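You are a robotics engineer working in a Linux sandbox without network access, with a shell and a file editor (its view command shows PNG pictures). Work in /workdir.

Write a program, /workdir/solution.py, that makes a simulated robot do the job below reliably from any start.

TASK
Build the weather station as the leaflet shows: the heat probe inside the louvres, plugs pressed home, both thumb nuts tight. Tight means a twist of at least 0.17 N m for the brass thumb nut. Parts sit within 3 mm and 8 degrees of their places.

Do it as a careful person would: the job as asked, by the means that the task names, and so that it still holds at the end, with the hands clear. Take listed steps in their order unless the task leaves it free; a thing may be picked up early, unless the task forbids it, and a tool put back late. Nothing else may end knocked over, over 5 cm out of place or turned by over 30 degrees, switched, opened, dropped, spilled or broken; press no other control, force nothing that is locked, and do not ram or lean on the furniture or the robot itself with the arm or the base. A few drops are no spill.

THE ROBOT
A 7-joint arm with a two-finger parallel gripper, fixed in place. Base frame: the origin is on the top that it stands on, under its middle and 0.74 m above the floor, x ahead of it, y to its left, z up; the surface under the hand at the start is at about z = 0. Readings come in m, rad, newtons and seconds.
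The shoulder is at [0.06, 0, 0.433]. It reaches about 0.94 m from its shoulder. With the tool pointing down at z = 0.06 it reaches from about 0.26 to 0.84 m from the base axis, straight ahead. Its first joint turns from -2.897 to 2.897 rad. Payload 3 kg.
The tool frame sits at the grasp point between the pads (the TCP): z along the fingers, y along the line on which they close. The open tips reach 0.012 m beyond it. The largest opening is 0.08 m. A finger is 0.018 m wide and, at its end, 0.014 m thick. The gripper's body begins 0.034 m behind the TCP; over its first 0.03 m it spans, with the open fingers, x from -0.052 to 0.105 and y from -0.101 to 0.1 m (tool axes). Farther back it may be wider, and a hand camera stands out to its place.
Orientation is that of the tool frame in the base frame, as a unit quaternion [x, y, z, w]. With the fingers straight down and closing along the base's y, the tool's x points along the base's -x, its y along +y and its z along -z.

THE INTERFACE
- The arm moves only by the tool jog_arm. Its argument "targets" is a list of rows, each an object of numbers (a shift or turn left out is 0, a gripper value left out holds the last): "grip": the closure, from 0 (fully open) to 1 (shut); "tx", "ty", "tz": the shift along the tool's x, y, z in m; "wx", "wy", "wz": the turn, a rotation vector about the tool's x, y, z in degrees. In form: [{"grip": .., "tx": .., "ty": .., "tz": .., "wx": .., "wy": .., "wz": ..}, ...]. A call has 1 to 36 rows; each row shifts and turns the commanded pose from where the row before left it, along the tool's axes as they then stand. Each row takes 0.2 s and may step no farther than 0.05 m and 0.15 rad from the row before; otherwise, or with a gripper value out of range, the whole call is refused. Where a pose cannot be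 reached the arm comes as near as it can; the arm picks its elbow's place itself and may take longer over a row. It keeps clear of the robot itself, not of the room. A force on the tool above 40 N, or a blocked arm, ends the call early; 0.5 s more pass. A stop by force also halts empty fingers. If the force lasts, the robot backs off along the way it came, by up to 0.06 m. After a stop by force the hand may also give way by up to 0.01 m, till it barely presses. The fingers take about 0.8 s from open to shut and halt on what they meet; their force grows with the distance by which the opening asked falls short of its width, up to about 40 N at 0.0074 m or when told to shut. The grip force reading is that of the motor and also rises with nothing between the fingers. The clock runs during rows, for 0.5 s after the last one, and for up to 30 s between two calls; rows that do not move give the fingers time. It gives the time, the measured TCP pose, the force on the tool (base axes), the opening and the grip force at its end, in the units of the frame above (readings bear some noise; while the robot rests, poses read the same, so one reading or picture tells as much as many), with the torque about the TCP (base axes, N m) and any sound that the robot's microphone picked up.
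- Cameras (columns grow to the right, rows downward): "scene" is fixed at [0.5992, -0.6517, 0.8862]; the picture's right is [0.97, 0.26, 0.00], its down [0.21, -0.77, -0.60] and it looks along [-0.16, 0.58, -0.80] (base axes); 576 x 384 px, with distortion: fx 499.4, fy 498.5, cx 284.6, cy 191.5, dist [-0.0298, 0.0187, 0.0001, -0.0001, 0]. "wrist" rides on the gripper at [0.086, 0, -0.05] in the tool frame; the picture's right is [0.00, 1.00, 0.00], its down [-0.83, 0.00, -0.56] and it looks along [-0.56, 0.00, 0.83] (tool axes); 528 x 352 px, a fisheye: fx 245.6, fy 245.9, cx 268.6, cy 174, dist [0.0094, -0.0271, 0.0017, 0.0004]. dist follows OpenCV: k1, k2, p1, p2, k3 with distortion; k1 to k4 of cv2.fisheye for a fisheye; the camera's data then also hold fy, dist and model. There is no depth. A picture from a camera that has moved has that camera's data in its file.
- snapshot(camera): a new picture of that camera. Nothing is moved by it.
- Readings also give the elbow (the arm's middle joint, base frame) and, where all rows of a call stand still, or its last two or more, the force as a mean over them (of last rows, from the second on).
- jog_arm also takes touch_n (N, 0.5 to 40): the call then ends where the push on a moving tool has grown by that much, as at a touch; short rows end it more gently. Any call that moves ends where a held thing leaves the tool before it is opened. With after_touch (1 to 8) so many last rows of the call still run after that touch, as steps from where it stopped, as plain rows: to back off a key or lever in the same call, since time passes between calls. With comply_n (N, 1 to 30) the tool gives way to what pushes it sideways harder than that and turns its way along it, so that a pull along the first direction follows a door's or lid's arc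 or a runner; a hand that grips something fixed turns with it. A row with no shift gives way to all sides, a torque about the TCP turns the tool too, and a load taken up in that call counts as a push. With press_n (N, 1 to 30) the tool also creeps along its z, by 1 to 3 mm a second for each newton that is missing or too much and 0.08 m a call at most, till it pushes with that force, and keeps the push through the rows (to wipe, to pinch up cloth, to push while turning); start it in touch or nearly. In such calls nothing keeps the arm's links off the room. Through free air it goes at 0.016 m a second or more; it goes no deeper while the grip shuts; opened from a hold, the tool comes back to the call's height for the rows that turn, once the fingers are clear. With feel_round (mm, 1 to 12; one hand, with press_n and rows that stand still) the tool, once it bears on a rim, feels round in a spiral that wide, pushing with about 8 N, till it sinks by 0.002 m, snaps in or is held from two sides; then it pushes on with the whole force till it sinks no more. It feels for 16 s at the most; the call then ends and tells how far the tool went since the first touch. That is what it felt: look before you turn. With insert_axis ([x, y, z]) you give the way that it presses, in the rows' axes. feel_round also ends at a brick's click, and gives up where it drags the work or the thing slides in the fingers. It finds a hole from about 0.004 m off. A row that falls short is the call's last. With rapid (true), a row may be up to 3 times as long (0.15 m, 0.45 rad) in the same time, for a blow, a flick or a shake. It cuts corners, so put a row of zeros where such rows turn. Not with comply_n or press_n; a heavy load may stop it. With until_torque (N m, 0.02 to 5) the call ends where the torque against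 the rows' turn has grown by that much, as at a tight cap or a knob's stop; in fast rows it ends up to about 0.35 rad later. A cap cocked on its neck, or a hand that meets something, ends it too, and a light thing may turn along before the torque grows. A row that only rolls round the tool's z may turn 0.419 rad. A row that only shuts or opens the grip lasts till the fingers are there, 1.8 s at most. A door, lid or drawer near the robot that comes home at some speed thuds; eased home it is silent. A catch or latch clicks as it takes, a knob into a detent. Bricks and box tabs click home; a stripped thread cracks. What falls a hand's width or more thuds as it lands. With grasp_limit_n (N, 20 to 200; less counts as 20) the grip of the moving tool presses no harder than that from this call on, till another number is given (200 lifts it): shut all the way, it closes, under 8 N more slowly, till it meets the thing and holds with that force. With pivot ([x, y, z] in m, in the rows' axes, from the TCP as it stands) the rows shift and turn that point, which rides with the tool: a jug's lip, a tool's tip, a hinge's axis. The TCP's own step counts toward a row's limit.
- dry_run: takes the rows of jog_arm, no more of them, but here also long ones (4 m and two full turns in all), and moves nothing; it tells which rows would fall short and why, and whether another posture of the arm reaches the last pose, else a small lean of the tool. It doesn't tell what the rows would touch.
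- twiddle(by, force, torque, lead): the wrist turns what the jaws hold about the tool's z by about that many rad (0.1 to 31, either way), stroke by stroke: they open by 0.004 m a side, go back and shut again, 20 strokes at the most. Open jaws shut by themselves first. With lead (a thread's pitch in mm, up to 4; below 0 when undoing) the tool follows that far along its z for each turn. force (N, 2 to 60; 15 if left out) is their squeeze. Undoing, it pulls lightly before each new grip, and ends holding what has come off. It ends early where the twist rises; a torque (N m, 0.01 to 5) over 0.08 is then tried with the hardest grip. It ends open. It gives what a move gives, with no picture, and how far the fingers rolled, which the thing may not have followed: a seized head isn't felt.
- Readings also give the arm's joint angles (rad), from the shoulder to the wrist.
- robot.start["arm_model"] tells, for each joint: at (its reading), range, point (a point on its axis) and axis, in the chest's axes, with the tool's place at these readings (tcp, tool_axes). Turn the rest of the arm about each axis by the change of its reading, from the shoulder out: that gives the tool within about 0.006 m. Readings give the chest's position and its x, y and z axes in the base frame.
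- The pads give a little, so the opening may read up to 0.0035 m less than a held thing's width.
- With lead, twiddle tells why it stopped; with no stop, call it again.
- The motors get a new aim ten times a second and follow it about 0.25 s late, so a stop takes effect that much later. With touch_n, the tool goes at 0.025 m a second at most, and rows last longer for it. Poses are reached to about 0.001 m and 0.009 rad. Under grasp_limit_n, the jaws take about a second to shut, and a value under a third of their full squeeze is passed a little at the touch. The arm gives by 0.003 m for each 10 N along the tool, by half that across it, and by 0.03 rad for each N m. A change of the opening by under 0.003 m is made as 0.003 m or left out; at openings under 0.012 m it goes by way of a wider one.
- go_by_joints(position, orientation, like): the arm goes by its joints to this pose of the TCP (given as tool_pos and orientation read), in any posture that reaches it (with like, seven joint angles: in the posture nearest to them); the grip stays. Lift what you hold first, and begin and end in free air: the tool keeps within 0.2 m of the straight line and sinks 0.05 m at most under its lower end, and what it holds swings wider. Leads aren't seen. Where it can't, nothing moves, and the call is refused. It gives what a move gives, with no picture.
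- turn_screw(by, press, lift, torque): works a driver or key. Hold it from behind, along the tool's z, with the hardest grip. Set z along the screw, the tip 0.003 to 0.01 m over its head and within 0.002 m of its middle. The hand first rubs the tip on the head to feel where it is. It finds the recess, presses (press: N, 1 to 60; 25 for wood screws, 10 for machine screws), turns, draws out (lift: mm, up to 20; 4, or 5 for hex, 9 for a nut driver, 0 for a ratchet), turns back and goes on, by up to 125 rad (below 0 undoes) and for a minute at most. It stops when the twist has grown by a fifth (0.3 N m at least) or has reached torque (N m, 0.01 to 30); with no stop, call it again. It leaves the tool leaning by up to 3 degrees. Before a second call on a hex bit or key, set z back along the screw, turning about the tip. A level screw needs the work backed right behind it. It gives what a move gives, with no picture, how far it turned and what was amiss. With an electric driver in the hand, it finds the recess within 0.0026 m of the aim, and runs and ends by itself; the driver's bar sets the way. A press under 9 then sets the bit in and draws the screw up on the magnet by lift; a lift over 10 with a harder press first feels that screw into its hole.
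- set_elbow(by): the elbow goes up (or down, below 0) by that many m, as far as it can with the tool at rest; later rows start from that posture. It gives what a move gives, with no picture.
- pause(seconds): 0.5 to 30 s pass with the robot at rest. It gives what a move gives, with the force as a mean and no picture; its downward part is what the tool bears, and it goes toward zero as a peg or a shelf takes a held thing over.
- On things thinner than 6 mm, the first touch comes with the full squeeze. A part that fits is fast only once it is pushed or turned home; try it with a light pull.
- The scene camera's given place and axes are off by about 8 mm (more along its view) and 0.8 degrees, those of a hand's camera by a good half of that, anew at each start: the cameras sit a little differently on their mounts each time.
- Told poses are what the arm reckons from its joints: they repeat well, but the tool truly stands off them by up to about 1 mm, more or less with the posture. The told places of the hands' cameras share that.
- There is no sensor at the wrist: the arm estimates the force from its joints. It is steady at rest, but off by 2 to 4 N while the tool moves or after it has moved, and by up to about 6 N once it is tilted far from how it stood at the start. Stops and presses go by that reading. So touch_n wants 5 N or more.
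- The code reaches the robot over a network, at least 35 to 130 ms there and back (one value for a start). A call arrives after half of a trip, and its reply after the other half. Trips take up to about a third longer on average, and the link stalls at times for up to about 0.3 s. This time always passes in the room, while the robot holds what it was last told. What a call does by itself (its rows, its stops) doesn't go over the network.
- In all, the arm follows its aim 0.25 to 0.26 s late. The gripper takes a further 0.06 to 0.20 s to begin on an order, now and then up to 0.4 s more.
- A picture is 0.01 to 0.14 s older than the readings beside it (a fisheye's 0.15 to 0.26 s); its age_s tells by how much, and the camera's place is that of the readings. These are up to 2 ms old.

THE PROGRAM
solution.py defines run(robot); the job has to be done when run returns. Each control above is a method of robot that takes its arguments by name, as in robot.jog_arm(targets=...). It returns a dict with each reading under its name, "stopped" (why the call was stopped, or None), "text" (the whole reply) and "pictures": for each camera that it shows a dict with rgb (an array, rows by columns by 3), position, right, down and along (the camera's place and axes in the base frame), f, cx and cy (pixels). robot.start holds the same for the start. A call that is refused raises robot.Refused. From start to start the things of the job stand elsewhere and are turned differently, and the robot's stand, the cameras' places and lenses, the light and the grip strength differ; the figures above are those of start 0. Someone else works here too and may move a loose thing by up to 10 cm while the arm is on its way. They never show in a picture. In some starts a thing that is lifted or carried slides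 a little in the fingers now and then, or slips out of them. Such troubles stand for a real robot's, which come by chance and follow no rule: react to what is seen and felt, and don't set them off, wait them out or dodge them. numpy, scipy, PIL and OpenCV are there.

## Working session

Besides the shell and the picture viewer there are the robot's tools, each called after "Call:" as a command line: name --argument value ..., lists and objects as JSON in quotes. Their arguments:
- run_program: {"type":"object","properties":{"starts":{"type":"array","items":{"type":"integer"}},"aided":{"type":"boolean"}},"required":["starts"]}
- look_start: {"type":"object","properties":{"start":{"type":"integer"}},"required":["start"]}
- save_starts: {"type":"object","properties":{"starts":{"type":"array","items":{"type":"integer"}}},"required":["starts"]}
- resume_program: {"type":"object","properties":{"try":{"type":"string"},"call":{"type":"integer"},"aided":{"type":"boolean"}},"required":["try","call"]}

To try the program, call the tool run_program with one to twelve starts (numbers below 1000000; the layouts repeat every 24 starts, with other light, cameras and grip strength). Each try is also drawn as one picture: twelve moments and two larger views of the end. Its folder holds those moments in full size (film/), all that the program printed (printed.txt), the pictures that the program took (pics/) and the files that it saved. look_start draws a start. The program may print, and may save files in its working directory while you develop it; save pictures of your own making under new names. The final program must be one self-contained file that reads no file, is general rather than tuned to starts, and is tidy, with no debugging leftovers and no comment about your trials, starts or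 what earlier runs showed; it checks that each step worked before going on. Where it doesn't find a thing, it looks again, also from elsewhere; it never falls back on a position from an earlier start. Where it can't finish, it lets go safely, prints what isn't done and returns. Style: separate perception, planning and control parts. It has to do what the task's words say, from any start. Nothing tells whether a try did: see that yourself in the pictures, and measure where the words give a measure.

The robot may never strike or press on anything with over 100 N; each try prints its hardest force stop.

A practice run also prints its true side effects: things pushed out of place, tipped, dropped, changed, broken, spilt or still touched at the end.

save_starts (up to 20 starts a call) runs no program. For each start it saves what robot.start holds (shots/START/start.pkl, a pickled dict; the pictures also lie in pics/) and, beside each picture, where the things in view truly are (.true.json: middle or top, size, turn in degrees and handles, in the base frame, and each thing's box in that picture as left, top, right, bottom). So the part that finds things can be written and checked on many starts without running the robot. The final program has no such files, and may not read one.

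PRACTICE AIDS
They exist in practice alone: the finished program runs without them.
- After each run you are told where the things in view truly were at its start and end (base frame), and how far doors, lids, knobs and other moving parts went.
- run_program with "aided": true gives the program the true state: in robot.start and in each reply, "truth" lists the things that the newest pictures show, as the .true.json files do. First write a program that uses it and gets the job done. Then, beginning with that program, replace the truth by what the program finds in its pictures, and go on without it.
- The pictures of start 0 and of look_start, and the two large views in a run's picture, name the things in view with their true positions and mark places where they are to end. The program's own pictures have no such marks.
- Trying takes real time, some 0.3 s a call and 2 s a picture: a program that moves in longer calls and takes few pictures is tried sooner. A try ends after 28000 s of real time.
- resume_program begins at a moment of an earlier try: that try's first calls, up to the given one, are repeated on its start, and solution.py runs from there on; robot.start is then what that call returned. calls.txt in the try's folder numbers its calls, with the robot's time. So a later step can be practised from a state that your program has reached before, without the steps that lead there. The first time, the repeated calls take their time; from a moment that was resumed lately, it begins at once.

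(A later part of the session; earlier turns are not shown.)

```bash
cd /workdir && cat src/s6_job.py
```

```text
# ======================================================================================
# The job
# ======================================================================================

SEARCH_ORDER = (ROOF, LOUVRE, CELL, PROBE, CROSS_ARM, SOLAR, LOGGER, VANE, NUT, CUP_WHEEL, AERIAL, SNIFFER, RADIO)
SURVEY_SPOTS = ((-0.24, 0.085), (0, 0.075), (0.25, 0.1), (0.23, -0.185), (0.03, -0.205), (-0.18, -0.165))
ALL_RESTS = ("upright", "stable", "leaning", "propped")
ATTEMPTS = 12
NUT_GAP, NUT_SWEEP = 33 * MM, 84 * DEG


class Bench:
    """What is known of the work place.  The base may slide, so the built parts' poses are kept in its frame."""

    def __init__(self, mat):
        self.mat, self.base, self.loose, self.built = mat, Thing(BASE, mat.pose @ BASE_ON_MAT), [], {}

    def built_parts(self):
        return [Thing(seat.kind, self.base.pose @ pose) for seat, pose in self.built.items()]

    def station(self):
        """The base and all that is built on it, as one thing."""
        parts = [Thing(BASE, np.eye(4))] + [Thing(seat.kind, pose) for seat, pose in self.built.items()]
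        return Thing(Kind("station", joined(parts)), self.base.pose)

    def around_station(self):
        return [Thing(HOLDERS, self.mat.pose)] + self.loose

    def things(self, *but):
        things = self.built_parts() + [self.base] + self.around_station()
        return [thing for thing in things if thing not in but and thing.kind not in but]

    def furniture(self):
        return [Thing(kind, self.mat.pose) for kind in (LEAFLET, BIN, SHIRT)] + [Thing(STAND, np.eye(4))]

    def room(self, *but):
        return Room(self.mat, self.furniture() + self.things(*but))

    def host_of(self, seat):
        return next(thing for thing in self.things() if thing.kind is seat.host)

    def goals_of(self, seat):
        """The poses in which a part sits as the leaflet shows.  The cell pack's print allows only one."""
        twins = seat.kind.twins[:1] if seat.kind is CELL else seat.kind.twins
        return [seat.pose_on(self.host_of(seat).pose) @ twin for twin in twins]

    def parkings_for(self, part):
        return [seat for seat in PARKINGS if seat.kind is part.kind and not overlap(part.at(self.goals_of(seat)[0]), self.loose)]

    def add(self, seat, goal):
        if seat.host is HOLDERS:
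            self.loose.append(Thing(seat.kind, goal))
        else:
            self.built[seat] = inverse(self.base.pose) @ min(self.goals_of(seat), key=lambda pose: angle_between(pose, goal))

    def missing(self):
        known = [thing.kind for thing in self.things()]
        return [kind for kind in SEARCH_ORDER for _ in range(sum(seat.kind is kind for seat in SEATS) - known.count(kind))]


class Scout:
    """Takes the hand safely about the bench, and looks at things to keep the knowledge of the bench up to date."""

    def __init__(self, arm):
        self.arm, self.camera, self.kinematics, self.bench = arm, arm.camera, arm.kinematics, None

    def picture(self):
        return Picture(self.camera, self.arm.snapshot(), self.arm.gap, self.bench and self.bench.mat, self.arm.held)

    def go(self, tool, opening=None):
        """Moves through free air to the pose, if there is a way."""
        arm = self.arm
        arm.straighten()
        gaps = arm.gap, arm.gap if opening is None else opening
        route = plan_route(arm.tool, tool, arm.joints, gaps, arm.held, self.bench.room(), self.kinematics)
        if route:
            arm.travel(route, 0.4 if len(route) == 2 else 0.65 if arm.held else 1, opening)
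        return bool(route)

    def back_out(self, distance=45 * MM):
        """Draws the hand away from what it has been at."""
        arm = self.arm
        way = plan_way_out(arm.tool, arm.gap, arm.held, self.bench.room())
        if way[2] < 0.999: log("way out", way)  #DEV
        arm.travel([shift(way * distance) @ arm.tool], 0.2)

    def get_clear(self):
        for _ in range(4):
            if self.bench.room().clearance(self.arm.tool, self.arm.gap, self.arm.held) < 10 * MM:
                self.back_out(35 * MM)

    def look(self, target, *views):
        """Pictures of the target from about these sides (swing, dip, distance), as far as they can be taken."""
        pictures = []
        for view in views:
            tools = plan_views(self.camera, target, *view, self.bench.room(), self.kinematics)
            if any(map(self.go, itertools.islice(tools, 6))):
                pictures.append(self.picture())
        return pictures

    def approach(self, tool, way, opening=None):
        """Comes near a pose from this way, and gives the pictures taken en route; none if there is no way in."""
        arm, room = self.arm, self.bench.room()
        views = [shift(way * (75 + more) * MM) @ tool @ shift(-60 * MM, side * MM, 0)
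                 for more in (0, 30, 60) for side in (30, -30)]
        views = [view for view in views if room.clearance(view, opening or arm.gap, arm.held) > 12 * MM]
        pictures = [self.picture()] if any(self.go(view, opening) for view in views[:3]) else []
        if any(self.go(shift(way * back * MM) @ tool, opening) for back in (45, 30)):
            return pictures + [self.picture()]
        return []

    def find_bench(self):
        """Looks down from high up, first at what seems to be the mat and then further around, until the base shows."""
        arm, kinematics, pictures = self.arm, self.kinematics, [self.picture()]
        for bearing in (None, None, None, 0, 0.7, None, 0, -0.7, None):
            mat = find_mat(pictures)
            if mat and bearing is None:
                self.bench = Bench(mat)
                swing = wrap(heading_of(mat.pose) + np.pi / 2 - kinematics.bearing(mat.centre)) / DEG
                pictures += self.look(mat.centre, (swing, 75, 0.42))
            elif bearing is not None:
                over = shift(kinematics.shoulder * [1, 1, 0]) @ turn(Z * bearing) @ shift(0.42, 0, 0.38) @ DOWN
                arm.travel([placed(arm.tool, np.r_[arm.tool[:2, 3], 0.38]), over], 0.6)
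                pictures.append(self.picture())
            mat = find_mat(pictures)
            base = mat and find_base(mat, [pictures[-1].renewed(mat)])
            log("base", base and likeness(base, [pictures[-1].renewed(mat)]), base and mmdeg(Bench(mat).base, base))  #DEV
            if base:
                middle = apply(base.pose @ inverse(BASE_ON_MAT), 0 * X)
                return Bench(mat.at(shift(middle * [1, 1, 0]) @ turn(Z * heading_of(base.pose))))
        raise Setback("the base was not found")

    def tour(self):
        return [picture for spot in SURVEY_SPOTS
                for picture in self.look(apply(self.bench.mat.pose, np.r_[spot, 0]), (0, 80, 0.28))]

    def survey(self):
        """Finds the bench, calibrates the camera on the base and finds the parts."""
        self.bench = bench = self.find_bench()
        pictures = self.look(bench.base.centre, (0, 75, 0.27)) + self.tour()
        pictures += self.look(bench.base.centre - 0.03 * Z, (-70, 56, 0.24), (20, 50, 0.24), (100, 70, 0.24), (170, 56, 0.24))
        base = calibrate(self.camera, bench.base, pictures)
        if not base:
            raise Setback("the base was not seen well enough")
        log("calib", len(pictures), mmdeg(self.camera.told_mount, self.camera.mount), mmdeg(bench.base, base))  #DEV
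        bench.base = base.at(shift(base.pose[:3, 3]) @ turn(Z * heading_of(base.pose)))
        bench.mat = bench.mat.at(bench.base.pose @ inverse(BASE_ON_MAT))
        pictures = [picture.renewed(bench.mat) for picture in pictures]
        balance_colours(pictures[0])
        self.take_stock(pictures)

    def ballot(self, pictures, frame, half_size, **heights):
        ballot = Ballot(pictures, frame, half_size, **heights)
        for thing in self.bench.things() + self.bench.furniture():
            ballot.strike_out(thing)
        return ballot

    def take_stock(self, pictures):
        """Finds all loose parts anew in pictures of the whole bench, and looks closer for those that are unclear."""
        bench, hints = self.bench, {}
        bench.loose = []
        ballot = self.ballot(pictures, bench.mat.pose @ shift(0, -0.07, 0), (0.48, 0.37))
        for least in (SURE, BELIEVABLE):
            for kind in bench.missing():
                score, thing = find(kind, ballot, bench.things())
                if score < 0.72: log("find", least, kind.name, score, thing and vs_truth(thing))  #DEV
                hints[kind] = thing or bench.base
                if score > least:
                    bench.loose.append(thing)
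                    ballot.strike_out(thing)
        for kind in bench.missing():
            self.hunt(kind, hints[kind].centre)

    def search(self, kind, place, distance, reach):
        """The merit and the best match of a part that lies in any way within this reach of a place, also on things."""
        bench = self.bench
        pictures = self.look(place, (-50, 62, distance), (5, 90, distance), (60, 62, distance))
        frame, floors, finds = placed(bench.mat.pose, place * [1, 1, 0]), [0], [(0, None)]
        screen = [part for part in bench.built_parts() if part.kind in (LOUVRE, ROOF)]
        if screen and norm((screen[-1].centre - place)[:2]) < reach:
            floors.append(screen[-1].pose[2, 3] + 15 * MM - MAT_TOP)
        for floor in floors if pictures else ():
            ballot = self.ballot(pictures, frame, [reach + kind.shape.radius] * 2, lifts=4, floor=floor)
            finds.append(find(kind, ballot, bench.things(), ALL_RESTS))
        best = max(finds, key=lambda entry: entry[0]); log("search", kind.name, place, distance, best[0], best[1] and best[1].centre, best[1] and vs_truth(best[1])); show("search", best[1], pictures, bench.things(), Thing(kind, shift(place)))  #DEV
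        return max(finds, key=lambda entry: entry[0])

    def hunt(self, kind, place):
        """Looks for a missing part around this place and then all over the table, and looks closely at each likely find."""
        spots = apply(self.bench.mat.pose, [(x, y, 0) for x in (-0.4, -0.14, 0.12, 0.38) for y in (-0.36, -0.11, 0.14)])
        spots, finds, inspected = spots[spots[:, 0] > 0.2], [(BELIEVABLE, None)], []
        for spot in [place * [1, 1, 0]] + sorted(spots, key=lambda spot: norm(spot - place)):
            score, thing = self.search(kind, spot, 0.26, 0.17)
            if score > 0.3 and all(norm(thing.centre - other) > 15 * MM for other in inspected):
                inspected.append(thing.centre)
                finds.append(self.search(kind, thing.centre, 0.13 + kind.shape.radius, 0.04))
                if finds[-1][0] > SURE or min(score, finds[-1][0]) > BELIEVABLE + 0.05:
                    break
        thing = max(finds, key=lambda entry: entry[0])[1]
        if thing:
            self.bench.loose.append(thing)

    def track_station(self, pictures, roam=0):
        seen = pictures and follow_station(self.bench.station(), pictures, self.bench.around_station(), roam)
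        if seen:
            self.bench.base = self.bench.base.at(seen.pose)
        return bool(seen)

    def find_station(self):
        """Looks at the station from a distance, in case it has been moved."""
        pictures = self.look(self.bench.base.centre, (0, 85, 0.3), (-50, 60, 0.27), (50, 60, 0.27))
        if not any(self.track_station(pictures, roam) for roam in (8, 25, 60)):
            raise Setback("the station was not found")

    def locate_seat(self, seat, goal, pictures):
        """Corrects a goal pose by close pictures of the station and of the part that bears the seat."""
        bench = self.bench
        on_host = inverse(bench.host_of(seat).pose) @ goal
        if seat.host is not HOLDERS and not (self.track_station(pictures) or self.track_station(pictures, 6)):
            raise Setback("the station is not where it was")
        host = bench.host_of(seat)
        if seat.host is not BASE:
            host = fit(host, pictures, doubt(1, 0.7), bench.things(seat.host))
            log("host", likeness(host, pictures, bench.things(seat.host))[0], mmdeg(bench.host_of(seat), host))  #DEV
        show("host", Thing(seat.kind, host.pose @ on_host), pictures, bench.things(seat.host), host)  #DEV
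        return host.pose @ Thing(seat.kind, seat.pose_on(np.eye(4))).twin_near(on_host)

    def locate_held(self, pictures):
        """Corrects the held part's pose in the hand, and tells whether it showed there."""
        score, held = measure_held(self.arm.held, pictures, self.arm.gap)
        if score > 0.25:
            self.arm.held = held
        return score > 0.25

    def locate_nut(self, seat):
        """How far the nut that was put on last stands over its seat, or None.  The station is found anew without it."""
        bench, pictures = self.bench, [self.picture()]
        del bench.built[seat]
        if not self.track_station(pictures):
            self.track_station(pictures, 6)
        height = measure_nut(Thing(NUT, seat.pose_on(bench.base.pose)), pictures, bench.things())
        bench.built[seat] = seat.pose_on(shift(Z * max(height or 0, 0)))
        return height

    def is_seated(self, seat, pictures):
        """Whether a part that was let go shows in its seat; in doubt it is looked at from the sides."""
        bench = self.bench
        for views in ((), ((-45, 50, 0.19), (45, 50, 0.19))):
            pictures = pictures + self.look(bench.built_parts()[-1].centre, *views)
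            self.track_station(pictures)
            part, others = bench.built_parts()[-1], bench.built_parts()[:-1] + [bench.base]
            seen = fit(part, pictures, doubt(0.7, 0.7) if views else doubt(0.4, 0.4), others, (3, 2))
            score = likeness(seen, pictures, others)[0]
            log("after", score, mmdeg(part, seen), vs_truth(part)); show("after", seen, pictures, others)  #DEV
            if score > (0.33 if views else 0.45) and norm(seen.centre - part.centre) < 3 * MM:
                return True
        return False


class Builder:
    """Carries out the leaflet's steps, checks each one and tries again after setbacks."""

    def __init__(self, robot):
        self.arm = Arm(robot)
        self.scout, self.kinematics = Scout(self.arm), self.arm.kinematics
        self.tried_grips, self.done = [], []

    @property
    def bench(self):
        return self.scout.bench

    def insist(self, step, *arguments):
        """Runs a step until it ends without a setback."""
        for attempt in range(ATTEMPTS):
            try:
                if attempt and self.bench:
                    self.recover(attempt)
                return step(*arguments)
            except Setback as setback:
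                log("SETBACK", setback)  #DEV
                if attempt == ATTEMPTS - 1:
                    raise setback

    def recover(self, setbacks):
        """Gets the hand clear; when setbacks pile up, it also checks that things are where they are thought to be."""
        self.scout.get_clear()
        if setbacks % 2 == 0 and (self.bench.loose or self.bench.built):
            self.scout.find_station()
            if setbacks % 6 == 0 and not self.arm.held:
                self.scout.take_stock(self.scout.tour())

    def fetch(self, seat):
        """Takes a part for the seat.  If none lies so that it can be put there, it or a neighbour is laid out anew first."""
        bench, kinematics = self.bench, self.kinematics
        if all(part.kind is not seat.kind for part in bench.loose):
            self.scout.hunt(seat.kind, self.arm.tool[:3, 3])
        parts = [part for part in bench.loose if part.kind is seat.kind]
        if not parts:
            raise Setback("it was not found")
        options, detour = [], 2.5 + 0.7 * len(self.tried_grips)
        for part in parts:
            part.pose, room = part.levelled().pose, bench.room(part)
            takes = plan_takes(part, room, kinematics)
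            options += plan_transfers(takes, seat, bench.goals_of(seat), room, kinematics)
            if min((take.cost for take in options), default=np.inf) > 4.5:
                detours = plan_tumbles(takes or plan_takes(part, room, kinematics, rough=True))
                for parking in bench.parkings_for(part):
                    detours += plan_transfers(takes, parking, bench.goals_of(parking)[::3], room, kinematics)
                options += [replace(take, cost=take.cost + detour) for take in detours]
        for neighbour in sorted(bench.loose, key=lambda other: norm(other.centre - parts[0].centre))[1:4]:
            if not options and plan_takes(parts[0], bench.room(parts[0], neighbour), kinematics, rough=True):
                options = plan_tumbles(plan_takes(neighbour, bench.room(neighbour), kinematics))
        log("plan", len(options))  #DEV
        bound_for = self.take(options).seat
        if bound_for is not seat:
            self.put(bound_for) if bound_for else self.set_down()
            raise Setback("it lay awkwardly")

    def take(self, takes):
        """Takes a part in the best of these ways that is unlike those tried before."""
        def cost(take):
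            return take.cost + sum(norm(take.tool[:3, 3] - tool[:3, 3]) < 3 * MM and angle_between(take.tool, tool) < 0.45
                                   for tool in self.tried_grips)

        arm, scout, bench, pictures = self.arm, self.scout, self.bench, []
        for _ in range(min(len(takes), 6)):
            take = min(takes, key=cost)
            pictures = scout.approach(take.tool, -take.tool[:3, 2], take.opening)
            if pictures:
                break
            self.tried_grips.append(take.tool)
        if not pictures:
            raise Setback("there is no way to it")
        log("take", describe(take))  #DEV
        part = take.part
        self.confirm(part, pictures)
        if bench.room(part).crowding(take.tool, take.opening, -take.tool[:3, 2], -MM) == np.inf:
            raise Setback("there is no room for the hand")
        self.tried_grips.append(take.tool)
        if not (arm.creep(take.tool @ shift(0, 0, -28 * MM), 5 * MM) and arm.creep(take.tool)):
            if norm(arm.tool[:3, 3] - take.tool[:3, 3]) > 3 * MM:
                raise Setback("the hand touched something")
            arm.glide(shift(Z * MM) @ arm.tool)
        self.confirm(part, pictures + [scout.picture()])
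        arm.settle(placed(arm.aim, np.r_[take.tool[:2, 3], max(take.tool[2, 3], arm.tool[2, 3] - 0.5 * MM)]))
        held = centred(part.at(inverse(arm.tool) @ part.pose), take.grasp)
        arm.set_gap(0)
        log("shut", arm.gap / MM)  #DEV
        if not (3 * MM if take.grasp.rough else take.grasp.width - 4 * MM) < arm.gap < take.grasp.width + 2 * MM:
            arm.let_go(take.opening)
            raise Setback("the grip missed")
        bench.loose.remove(part)
        arm.held = held
        arm.glide(shift(Z * 35 * MM) @ arm.tool)
        if not (take.grasp.rough or scout.locate_held([scout.picture()])):
            self.set_down()
            raise Setback("it lay wrongly in the fingers")
        return take

    def confirm(self, part, pictures):
        """Corrects a loose part's pose by close pictures.  It is a setback if that upsets the plan."""
        others = self.bench.things(part)
        score, seen = refine(part, pictures, others)
        log("seen", score, likeness(seen, pictures[-1:], others)[0], mmdeg(part, seen), vs_truth(seen)); show("AB", seen, pictures, others)  #DEV
        if score < 0.45 or likeness(seen, pictures[-1:], others)[0] < 0.2:
            self.bench.loose.remove(part)
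            self.scout.get_clear()
            self.scout.hunt(part.kind, part.centre)
            raise Setback("it was not where it had been")
        before, part.pose = part.pose, seen.twin_near(part.pose)
        if part.kind is CELL:
            part.pose = read_print(part, pictures).pose
        if angle_between(before, part.pose) > 15 * DEG or norm(part.centre - part.at(before).centre) > 10 * MM:
            raise Setback("it lay otherwise than it had seemed")

    def set_down(self):
        """Lays the held part on a free spot, and looks how it has come to lie."""
        arm, scout, gap = self.arm, self.scout, self.arm.gap + RELEASE
        tool = next((tool for tool in plan_set_downs(arm.held, gap, self.bench.room(), self.kinematics)
                     if scout.go(shift(Z * 35 * MM) @ tool)), None)
        if tool is None:
            raise Setback("there is no place to lay it")
        arm.creep(tool)
        part = arm.held.at(arm.tool @ arm.held.pose)
        log("set down", tilt_of(part.pose) / DEG, height_over_ground(part, self.bench.mat) / MM, lean_of(tool) / DEG)  #DEV
        self.bench.loose.append(part)
        arm.let_go(gap)
        scout.back_out(60 * MM)
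        self.bench.loose.remove(part)
        scout.hunt(part.kind, part.centre)

    def choose_goal(self, seat, goals):
        """The goal pose that suits the present grip best.  If none does, the part is laid down to be taken anew."""
        pairs = [(goal @ inverse(self.arm.held.pose), self.arm.gap + RELEASE) for goal in goals]
        costs = seating_costs(seat, pairs, self.bench.room(), self.kinematics, -1.5 * MM)
        if costs.min() == np.inf:
            self.scout.get_clear()
            self.set_down()
            raise Setback("it could not be put in as it was held")
        return goals[costs.argmin()]

    def enter(self, seat):
        """Brings the held part into its socket or onto its rods, and gives its goal pose.

        Where it lands on the rim it feels for the hole.  If that fails, it is lifted, measured anew and turned a little.
        """
        def tool_at(height, twist=0):
            return shift(Z * height) @ goal @ turn(Z * twist * DEG) @ inverse(arm.held.pose)

        def is_in():
            pose = inverse(goal) @ arm.tool @ arm.held.pose
            log("poke", pose[:3, 3] / MM, tilt_of(pose) / DEG)  #DEV
            return arm.snaps > snaps or (pose[2, 3] < max(entry - 4 * MM, 3.6 * MM) and tilt_of(pose) < 12 * DEG)

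        arm, scout, entry, snaps = self.arm, self.scout, seat.entry * MM, self.arm.snaps
        goal = self.choose_goal(seat, self.bench.goals_of(seat))
        pictures = scout.approach(tool_at(entry), Z)
        if not pictures:
            self.set_down()
            raise Setback("there was no way to its place")
        scout.locate_held(pictures)
        goal = self.choose_goal(seat, [scout.locate_seat(seat, goal, pictures)])
        for force, twist in ((12, 0), (15, 0), (18, 1.5), (18, -1.5)):
            arm.travel([tool_at(entry + 12 * MM)], 0.2)
            pictures.append(scout.picture())
            scout.locate_held(pictures[-1:])
            goal = self.choose_goal(seat, [scout.locate_seat(seat, goal, pictures)])
            lowest, step, pictures = -2 * MM, 1.2 * MM, []
            if seat.kind is LOUVRE:
                lowest, step = self.bench.room().shortfall(tool_at(0), arm.gap + RELEASE, entry), 4 * MM
            arm.sink_to(tool_at(entry + 3 * MM, twist))
            if not arm.creep(tool_at(entry - 5 * MM, twist), MM) and not is_in():
                log("feel")  #DEV
                arm.feel_for_hole(force)
                if is_in() and arm.snaps == snaps:
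                    scout.locate_held([scout.picture()])
            if is_in():
                if arm.snaps == snaps:
                    arm.creep(placed(arm.tool, np.r_[arm.tool[:2, 3], tool_at(lowest)[2, 3]]), step)
                is_in()  #DEV
                return goal
            arm.glide(shift(Z * 10 * MM) @ arm.tool)
        raise Setback("it did not go in")

    def put(self, seat):
        """Puts the held part in its seat, presses it home and lets go."""
        arm, snaps = self.arm, self.arm.snaps
        goal = self.enter(seat)
        if seat.kind not in (LOUVRE, NUT) and arm.snaps == snaps:
            arm.push(PLUG_PUSH if seat.plug else SEATING_PUSH, (goal @ inverse(arm.held.pose))[2, 3] - 5 * MM)
        self.bench.add(seat, goal)
        arm.let_go(arm.gap + RELEASE)
        self.scout.back_out()

    def press_home(self, part):
        """Presses on a plug's top with the shut fingers, for when it has slid in the grip instead of snapping in."""
        arm = self.arm
        for tool in plan_presses(part, self.bench.room(part.kind), self.kinematics)[:6]:
            if self.scout.go(shift(Z * 25 * MM) @ tool, 0):
                if not arm.creep(shift(-Z * 3 * MM) @ tool, 1.5 * MM):
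                    arm.push(PLUG_PUSH, tool[2, 3] - 5 * MM)
                return self.scout.back_out()

    def mount(self, seat, snaps):
        """Gets a part into its seat.  A plug is home once the count of snaps has risen; other parts are looked at."""
        arm, scout, bench = self.arm, self.scout, self.bench
        if arm.held and arm.held.kind is not seat.kind:
            self.set_down()
        if seat not in bench.built:
            if not arm.held:
                self.fetch(seat)
            provoke(self, seat)  #DEV
            self.put(seat)
        if seat.plug and arm.snaps == snaps:
            self.press_home(bench.built_parts()[-1])
        if seat.plug and OPT.get("check"): scout.is_seated(seat, [scout.picture()])  #DEV
        if seat.kind is NUT:
            seated = self.tighten(seat)
        else:
            seated = arm.snaps > snaps if seat.plug else scout.is_seated(seat, [scout.picture()])
        if not seated:
            bench.loose.append(Thing(seat.kind, bench.base.pose @ bench.built.pop(seat)))
            raise Setback("it did not sit right")

    def tighten(self, seat):
        """Runs a nut down its rod by strokes until it sits on the roof and takes the twist; False if it is not there."""
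        def grip(heading):
            return seat.pose_on(bench.base.pose) @ shift(Z * (FINGERTIP + 5 * MM)) @ turn(Z * heading) @ DOWN

        arm, scout, bench, twists = self.arm, self.scout, self.bench, []
        ends = np.array([[0], [np.pi]]) + [NUT_SWEEP / 2, -NUT_SWEEP / 2]
        strains = self.kinematics.strains([grip(heading) for heading in ends.ravel()], bench.room())
        heading = ends[strains.reshape(2, 2).max(1).argmin(), 0]
        if not scout.go(shift(Z * 35 * MM) @ grip(heading - NUT_SWEEP / 2), NUT_GAP):
            raise Setback("there is no way to the nut")
        for _ in range(9):
            height = scout.locate_nut(seat)
            if height is None:
                return False
            if height < 2.5 * MM and is_tight(twists):
                scout.back_out()
                return True
            for _ in range(7):
                arm.travel([placed(grip(heading), np.r_[grip(0)[:2, 3], max(arm.tool[2, 3], grip(0)[2, 3])])])
                arm.settle(grip(heading))
                twists.append(arm.stroke(NUT_SWEEP, 20 if twists and twists[-1] > TIGHT / 2 else 8, NUT_GAP))
                if is_tight(twists):
                    break
        raise Setback("the nut did not get tight")

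    def build(self):
        if not restore(self):  #DEV
            self.insist(self.scout.survey)
        for seat in SEATS:
            if seat in self.bench.built: continue  #DEV
            checkpoint(self, seat)  #DEV
            self.tried_grips = []
            self.insist(self.mount, seat, self.arm.snaps)
            self.done.append(seat)

    def withdraw(self):
        """Lays down what is still held and takes the hand up and away."""
        self.scout.get_clear()
        if self.arm.held:
            self.set_down()
        self.scout.look(self.bench.base.centre, (0, 60, 0.36))


def run(robot):
    builder = Builder(robot)
    try:
        builder.build()
    except Setback as setback:
        print(f"Stopped, because {setback}.")
    if builder.bench:
        with suppress(Setback):
            builder.insist(builder.withdraw)
    undone = [seat.kind.name for seat in SEATS if seat not in builder.done]
    print("Not done: " + ", ".join(undone) + "." if undone else "The weather station is built.")
```

```bash
cd /workdir; cat t39.py; sed -n 1,300p src/s2_models.py | grep -n "SNIFFER\|PARKINGS\|class Pinch\|class Kind" 
```

```text
from fake import *
st=pickle.load(open('shots/2/start.pkl','rb')); kin=Kinematics(st)
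for lay in map(int,sys.argv[1:]):
  mat,L=layout(lay); b=Bench(mat); b.loose=[l for l in L if l.kind is not SNIFFER]; room=b.room()
  G=grasps_of(SNIFFER); goals=b.goals_of(SEATS[0])
  ok=plan_transfers([Take(None,g,0,g.cost) for g in G],SEATS[0],goals,room,kin); print(lay,sorted({round(np.arctan2(k.grasp.tool[2,0],-k.grasp.tool[2,2])/DEG) for k in ok}))
  for sp in room.free_spots(kin)[[0,9]]:
    out=[]
    for h in range(0,360,45):
        t=Thing(SNIFFER,placed(turn(Z*h*DEG)@turn(Y*np.pi/2),sp)); t.pose[2,3]-=height_over_ground(t,mat)
        c=pose_costs([(t.pose@k.grasp.tool,.025) for k in ok],lambda tool,gap:room.crowding(tool,gap,-tool[:3,2]),room,kin)+[k.cost for k in ok]; out.append(round(c.min(),1))
    print(sp.round(2),np.array(out))
11:class Pinch:
22:class Kind:
212:SNIFFER = Kind("smoke sniffer", Shape([plug_pin("steel", 4, 10), turned("orange", (10, 19), (19, 19)),
290:SEATS = ([Seat(SNIFFER, BASE, (0, -43, 8), 10), Seat(PROBE, BASE, (0, 0, 9), 10), Seat(LOGGER, BASE, (80, -20, 10), 8),
299:PARKINGS = [Seat(kind, HOLDERS, tuple(holder[:3, 3] / MM), 9 if kind.is_round else 11.6, False, heading)
```

```bash
cd /workdir && sed -n 1,125p src/s2_models.py; echo ......; sed -n 205,300p src/s2_models.py
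```

```text
ALONG_X = turn(Y * np.pi / 2)
MAT_TOP = 6 * MM
MAT_SIZE = np.array([680, 320]) * MM
WALL_Y = 315 * MM
ROD_X, ROD_TIP = 36, 123


@dataclass(frozen=True)
class Pinch:
    """A way to hold a part: the pads' middle, the width, the closing line's headings and slope, and turns about it."""
    point: tuple
    width: float
    headings: tuple = tuple(range(0, 180, 15))
    cost: float = 0.0
    slope: float = 0.0
    pitches: tuple = tuple(range(-180, 180, 10))


@dataclass(eq=False)
class Kind:
    """A sort of thing.  It looks the same after a turn by 1 / symmetry about its upright axis."""
    name: str
    shape: Shape
    symmetry: int = 1
    pinches: tuple = ()

    @property
    def is_round(self):
        return self.symmetry >= 12

    @cached_property
    def twins(self):
        return [turn(Z * 2 * np.pi * k / self.symmetry) for k in range(self.symmetry)]

    @cached_property
    def middle(self):
        hulls = [ConvexHull(solid.corners) for solid in self.shape.solids]
        return np.average([hull.points.mean(0) for hull in hulls], 0, [hull.volume for hull in hulls])

    @cached_property
    def topples(self):
        """Directions all round in the thing's frame, and what points up in the end if it is let go with each of them up."""
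        ups = unit(np.random.default_rng(0).normal(size=(4000, 3)))
        heights = -((self.shape.corners - self.middle) @ ups.T).min(0)
        near = cKDTree(ups).query(ups, 16)[1]
        lower = near[np.arange(len(ups)), heights[near].argmin(1)]
        for _ in range(6):
            lower = lower[lower]
        return ups, ups[lower]

    @cached_property
    def rests(self):
        """Ways to lie, as turns from upright: stable ones on level ground, leaning ones and all the others."""
        planes = ConvexHull(self.shape.corners).equations
        heights = -(planes[:, :3] @ self.middle + planes[:, 3])
        feet = self.middle + heights[:, None] * planes[:, :3]
        stable = np.flatnonzero((feet @ planes[:, :3].T + planes[:, 3]).max(1) < 0.02 * MM)
        slanted = [apply(turn(Z * heading * DEG) @ turn(Y * tilt * DEG), -Z)
                   for tilt in range(27, 180, 27) for heading in range(0, 360, 30)]
        groups = {"upright": [-Z], "stable": planes[stable[np.argsort(heights[stable])], :3],
                  "leaning": slanted[:12], "propped": slanted[12:]}
        downs, rests = [0 * Z], {group: [] for group in groups}
        for group, candidates in groups.items():
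            for down in candidates:
                if max((apply(twin, downs) @ down).max() for twin in self.twins) < np.cos(22 * DEG):
                    downs.append(down)
                    rests[group].append(turn_onto(down, -Z))
        return rests

    @cached_property
    def ups(self):
        """The directions in the thing's frame that may point up when it lies on level ground."""
        return np.array([(rest @ twin)[2, :3] for rest in self.rests["upright"] + self.rests["stable"] for twin in self.twins])


@dataclass(eq=False)
class Thing:
    kind: Kind
    pose: np.ndarray

    @property
    def shape(self):
        return self.kind.shape

    @property
    def centre(self):
        return apply(self.pose, self.shape.centre)

    def at(self, pose):
        return Thing(self.kind, pose)

    def twin_near(self, pose):
        """Of the poses in which the thing looks as it does, the one turned most like this one."""
        if self.kind.is_round:
            return placed(turn_onto(pose[:3, 2], self.pose[:3, 2]) @ pose, self.pose[:3, 3])
        return min((self.pose @ twin for twin in self.kind.twins), key=lambda twin: angle_between(twin, pose))

    def levelled(self):
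        """The thing, spun so that its y axis is level if it is round and does not stand upright."""
        if not self.kind.is_round or np.sin(tilt_of(self.pose)) < 0.2:
            return self
        return self.at(self.twin_near(turn(Z * np.arctan2(self.pose[1, 2], self.pose[0, 2])) @ turn(Y * tilt_of(self.pose))))

    def at_rest(self):
        """The thing turned about its middle into the nearest way to lie on level ground."""
        up = max(self.kind.ups @ self.pose[:3, :3].T, key=lambda up: up[2])
        return self.at(shift(self.centre) @ turn_onto(up, Z) @ shift(-self.centre) @ self.pose)

    def off(self, pose):
        """The farthest that a point of the thing lies from where it would be in this pose."""
        return norm(apply(self.twin_near(pose), self.shape.corners) - apply(pose, self.shape.corners)).max()


def joined(things):
    """One rigid shape that is made of these things."""
    return Shape([Solid(solid.paint, apply(thing.pose, solid.rings) / MM) for thing in things for solid in thing.shape.solids],
                 [apply(thing.pose, rim) / MM for thing in things for rim in thing.shape.rims], 2.5 * MM)


def plug_pin(paint, diameter, length):
    return turned(paint, (0, diameter - 2.4), (3.8, diameter), (length, diameter), corners=12)


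......
def fingers_at(gap_mm):
    return Kind("fingers", Shape(hand_shape(gap_mm).solids[:6]))


OPEN_PADS = Kind("pads", Shape([box(paint, 17.5, outer - inner, -5, 11.1, (0, side * (80 + inner + outer) / 2))
                                for side in (-1, 1) for paint, inner, outer in (("black", 0, 8.9), ("white", 8.9, 14.1))]))
BASE = Kind("base", base_shape())
SNIFFER = Kind("smoke sniffer", Shape([plug_pin("steel", 4, 10), turned("orange", (10, 19), (19, 19)),
                                       turned("steel", (19, 17), (23, 17), (26.3, 14))]),
               24, (Pinch((0, 0, 17), 19), Pinch((0, 0, 21.5), 19, cost=0.4)))
PROBE = Kind("heat probe", Shape([plug_pin("steel", 4, 10), turned("red", (10, 14), (43.5, 14), (45.5, 12.6)),
                                  turned("beige", (45.5, 10.6), (60.7, 10), (62.7, 7.6))]),
             24, (Pinch((0, 0, 35), 14), Pinch((0, 0, 44), 14, cost=0.4)))
LOGGER = Kind("logger board", logger_shape(), 2,
              (Pinch((0, 0, 15), 28, (0,)), Pinch((0, 0, 19.5), 28, (0,), 0.3), Pinch((0, 0, 15), 52, (90,)),
               Pinch((0, 0, 19.5), 52, (90,), 0.3)))
CELL = Kind("cell pack", cell_shape(), 2,
            (Pinch((0, 0, 20), 28, (0,)), Pinch((0, 0, 11), 28, (0,), 1), Pinch((0, 0, 11), 44, (90,), 1))
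            + tuple(Pinch((x, 0, 20.5), 44, (90,), abs(x) / 20) for x in (0, -7, 7)))
# The strokes of the print on the cell pack's top, as (x, y).
CELL_PRINT = ([(-2.2, -14), (-3.4, -11.5), (-2, -9), (0.3, -11.5), (2.6, -8.7), (4.5, -11.5), (3, -14.3)],
              [(4, -6.2), (4.6, -6.2)], [(-3.8, 7.5), (0.5, 9.1), (4.8, 10.7), (0.5, 12.2), (-3.8, 13.8)],
              [(-2.5, 1.5), (-3.4, -0.7), (-1.5, -3.3), (2, -3.6), (4.5, -0.8), (2.2, 1.8), (-0.3, -0.8), (1, -3.4)])
RADIO = Kind("radio module", Shape([tapered("brass", (0, 1.3, 14.3), (1.5, 3, 16), (6.5, 3, 16)),
                                    box("blue", 18, 26, 6.5, 8.2, radius=1.5), box("steel", 17.2, 18, 8.2, 15.6)]),
             2, (Pinch((0, 0, 13), 18, (0,), 0.5), Pinch((0, 0, 15.5), 18, (0,), 0.7), Pinch((0, 0, 10), 18, (0,), 1),
                 Pinch((0, 0, 20.5), 18, (90,), 0.5, pitches=(0,)), Pinch((0, 0, 8), 26, (90,), 1))
             + tuple(Pinch((x, 0, 13.3), 26, (90,), abs(x) / 10) for x in (0, -5, 5)))
LOUVRE = Kind("screen louvre", screen_shape([], [oblong(42, 22, 15), oblong(42, 22, 4)[::-1]]), 2,
              tuple(Pinch((x, 0, 14), 56, (90,), abs(x) / 50) for x in (0, -18, 18, -34, 34))
              + tuple(Pinch((x, 0, 8), 56, (90,), 1.5) for x in (0, -34, 34)))
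ROOF = Kind("screen roof", screen_shape([box("black", 19.6, 19.6, 15, 28.6)], [oblong(7.7, 7.7, 28.6)]), 2,
            (Pinch((0, 0, 27), 20, (0, 90), 0.2),) + LOUVRE.pinches)
NUT = Kind("thumb nut", Shape([turned("brass", (0, 14), (4, 14)), turned("brass", (4, 24.7), (13.6, 24.7))],
                              [circle(5.4, 13.6, corners=12), circle(5.4, 0, corners=12)[::-1]]),
           24, (Pinch((0, 0, 13), 25), Pinch((0, 0, 16), 25, cost=0.3), Pinch((0, 0, 9), 25, cost=0.6)))
SOLAR = Kind("solar panel", Shape([square_peg(), box("black", 14, 14, 13, 39.9),
                                   box("navy", 52, 40, -4, 4, pose=shift(0, -1.7, 39.9) @ turn(X * 25.2 * DEG))]),
             1, (Pinch((0, 0, 41), 52, (0,)), Pinch((0, 0, 17), 14, (0, 90), 1))
             + tuple(Pinch((x, -1.7, 39.9), 40, (90,), 1, 25.2) for x in (-16, 0, 16)))
AERIAL = Kind("stub aerial", Shape([plug_pin("brass", 5, 11), turned("black", (11, 12.6), (32, 12.6), (37.4, 8)),
                                    turned("black", (37.4, 7.6), (80.2, 5.5), (83, 2.5))]),
              24, (Pinch((0, 0, 27), 13), Pinch((0, 0, 52), 7.7, cost=0.3)))
CROSS_ARM = Kind("cross arm", Shape([square_peg(), box("black", 14, 14, 13, 37.5), box("grey", 107.6, 14, 37.5, 46.5)] + [
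    turned("steel", (46.5, 3.6), (56.4, 3.6), (58.7, 2), at=(x, 0), corners=12) for x in (-46, 46)]),
    2, (Pinch((0, 0, 39), 14, (90,)), Pinch((0, 0, 22), 14, (0,), 1)))
VANE = Kind("wind vane", vane_shape(), 1, (Pinch((0, 0, 22), 16), Pinch((0, 0, 27), 16, cost=0.2),
                                           Pinch((0, 0, 5), 16, cost=1)))
CUP_WHEEL = Kind("cup wheel", cup_wheel_shape(), 3, (Pinch((0, 0, 26), 16), Pinch((0, 0, 31.5), 16, cost=0.5),
                                                     Pinch((0, 0, 4), 16, cost=1)))

# The mat, and in its frame the base and the holders that are fixed to it and the room that is kept free around it.
BASE_ON_MAT = shift(-42 * MM, -25 * MM, 7.5 * MM)
MAT = Kind("mat", Shape([box("mat", *MAT_SIZE / MM, 0, MAT_TOP / MM, radius=10)], spacing=6 * MM))
ROUND_HOLDERS, SQUARE_HOLDERS = ((90, -122), (150, -115), (205, -115)), ((280, -5), (85, 100))
HOLDERS = Kind("holders", Shape(
    [box("black", 17.7, 17.7, 6, 16, at) for at in ROUND_HOLDERS]
    + [box("black", 21.6, 21.6, 6, 18.6, at) for at in SQUARE_HOLDERS]
    + [box("black", 5.5, 44, 6, 14, (155 + side * 6.5, -35)) for side in (-1, 1)]
    + [box("black", 6, 24, 6, 12, (215 + side * 4.5, -35)) for side in (-1, 1)]))
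HOLDERS_FOR = {kind: [shift(x * MM, y * MM, 7 * MM) for x, y in places] for kind, places
               in ((PROBE, ROUND_HOLDERS), (AERIAL, ROUND_HOLDERS), (SOLAR, SQUARE_HOLDERS), (CROSS_ARM, SQUARE_HOLDERS))}
LEAFLET = Kind("leaflet", Shape([Solid("white", [oblong(424, 140, 0, (0, 243)), oblong(424, 8, 272, (0, 309))])],
                                spacing=5 * MM))
BIN = Kind("bin", Shape([box("slate", 232, 300, 0, 68, (483, -20))], spacing=4 * MM))
SHIRT = Kind("shirt", Shape([box("orange", 200, 250, 0, 25, (-466, -42))], spacing=5 * MM))
STAND = Kind("stand", Shape([box("black", 360, 382, 66, 103, (-30, 50)), turned("white", (0, 170), (380, 150), at=(40, 0))],
                            spacing=5 * MM))


@dataclass(frozen=True, eq=False)
class Seat:
    """Where a part belongs on its host (mm, degrees), how far it is led on its way there, and if it is a push fit."""
    kind: Kind
    host: Kind
    at: tuple
    entry: float
    plug: bool = True
    heading: float = 0

    def pose_on(self, host_pose):
        return host_pose @ shift(np.array(self.at) * MM) @ turn(Z * self.heading * DEG)


# The leaflet's steps, in its order.
SEATS = ([Seat(SNIFFER, BASE, (0, -43, 8), 10), Seat(PROBE, BASE, (0, 0, 9), 10), Seat(LOGGER, BASE, (80, -20, 10), 8),
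          Seat(CELL, BASE, (122, -24, 8), 7, False), Seat(RADIO, LOGGER, (0, 0, 17.1), 6.5)]
         + [Seat(LOUVRE, BASE, (0, 0, z), ROD_TIP - z, False) for z in range(20, 95, 15)]
         + [Seat(ROOF, BASE, (0, 0, 95), ROD_TIP - 95, False)]
         + [Seat(NUT, BASE, (x, 0, 110), ROD_TIP - 110, False) for x in (-ROD_X, ROD_X)]
         + [Seat(SOLAR, BASE, (122, 36, 9), 13), Seat(AERIAL, BASE, (76, 40, 9), 11), Seat(CROSS_ARM, ROOF, (0, 0, 16), 13),
            Seat(VANE, CROSS_ARM, (46, 0, 46.5), 12, False, 180), Seat(CUP_WHEEL, CROSS_ARM, (-46, 0, 46.5), 12, False)])

# A part that cannot stand by itself may be stood in a holder, to be taken anew from there.
PARKINGS = [Seat(kind, HOLDERS, tuple(holder[:3, 3] / MM), 9 if kind.is_round else 11.6, False, heading)
            for kind, holders in HOLDERS_FOR.items() for holder in holders for heading in range(0, 360 // kind.symmetry, 90)]
```

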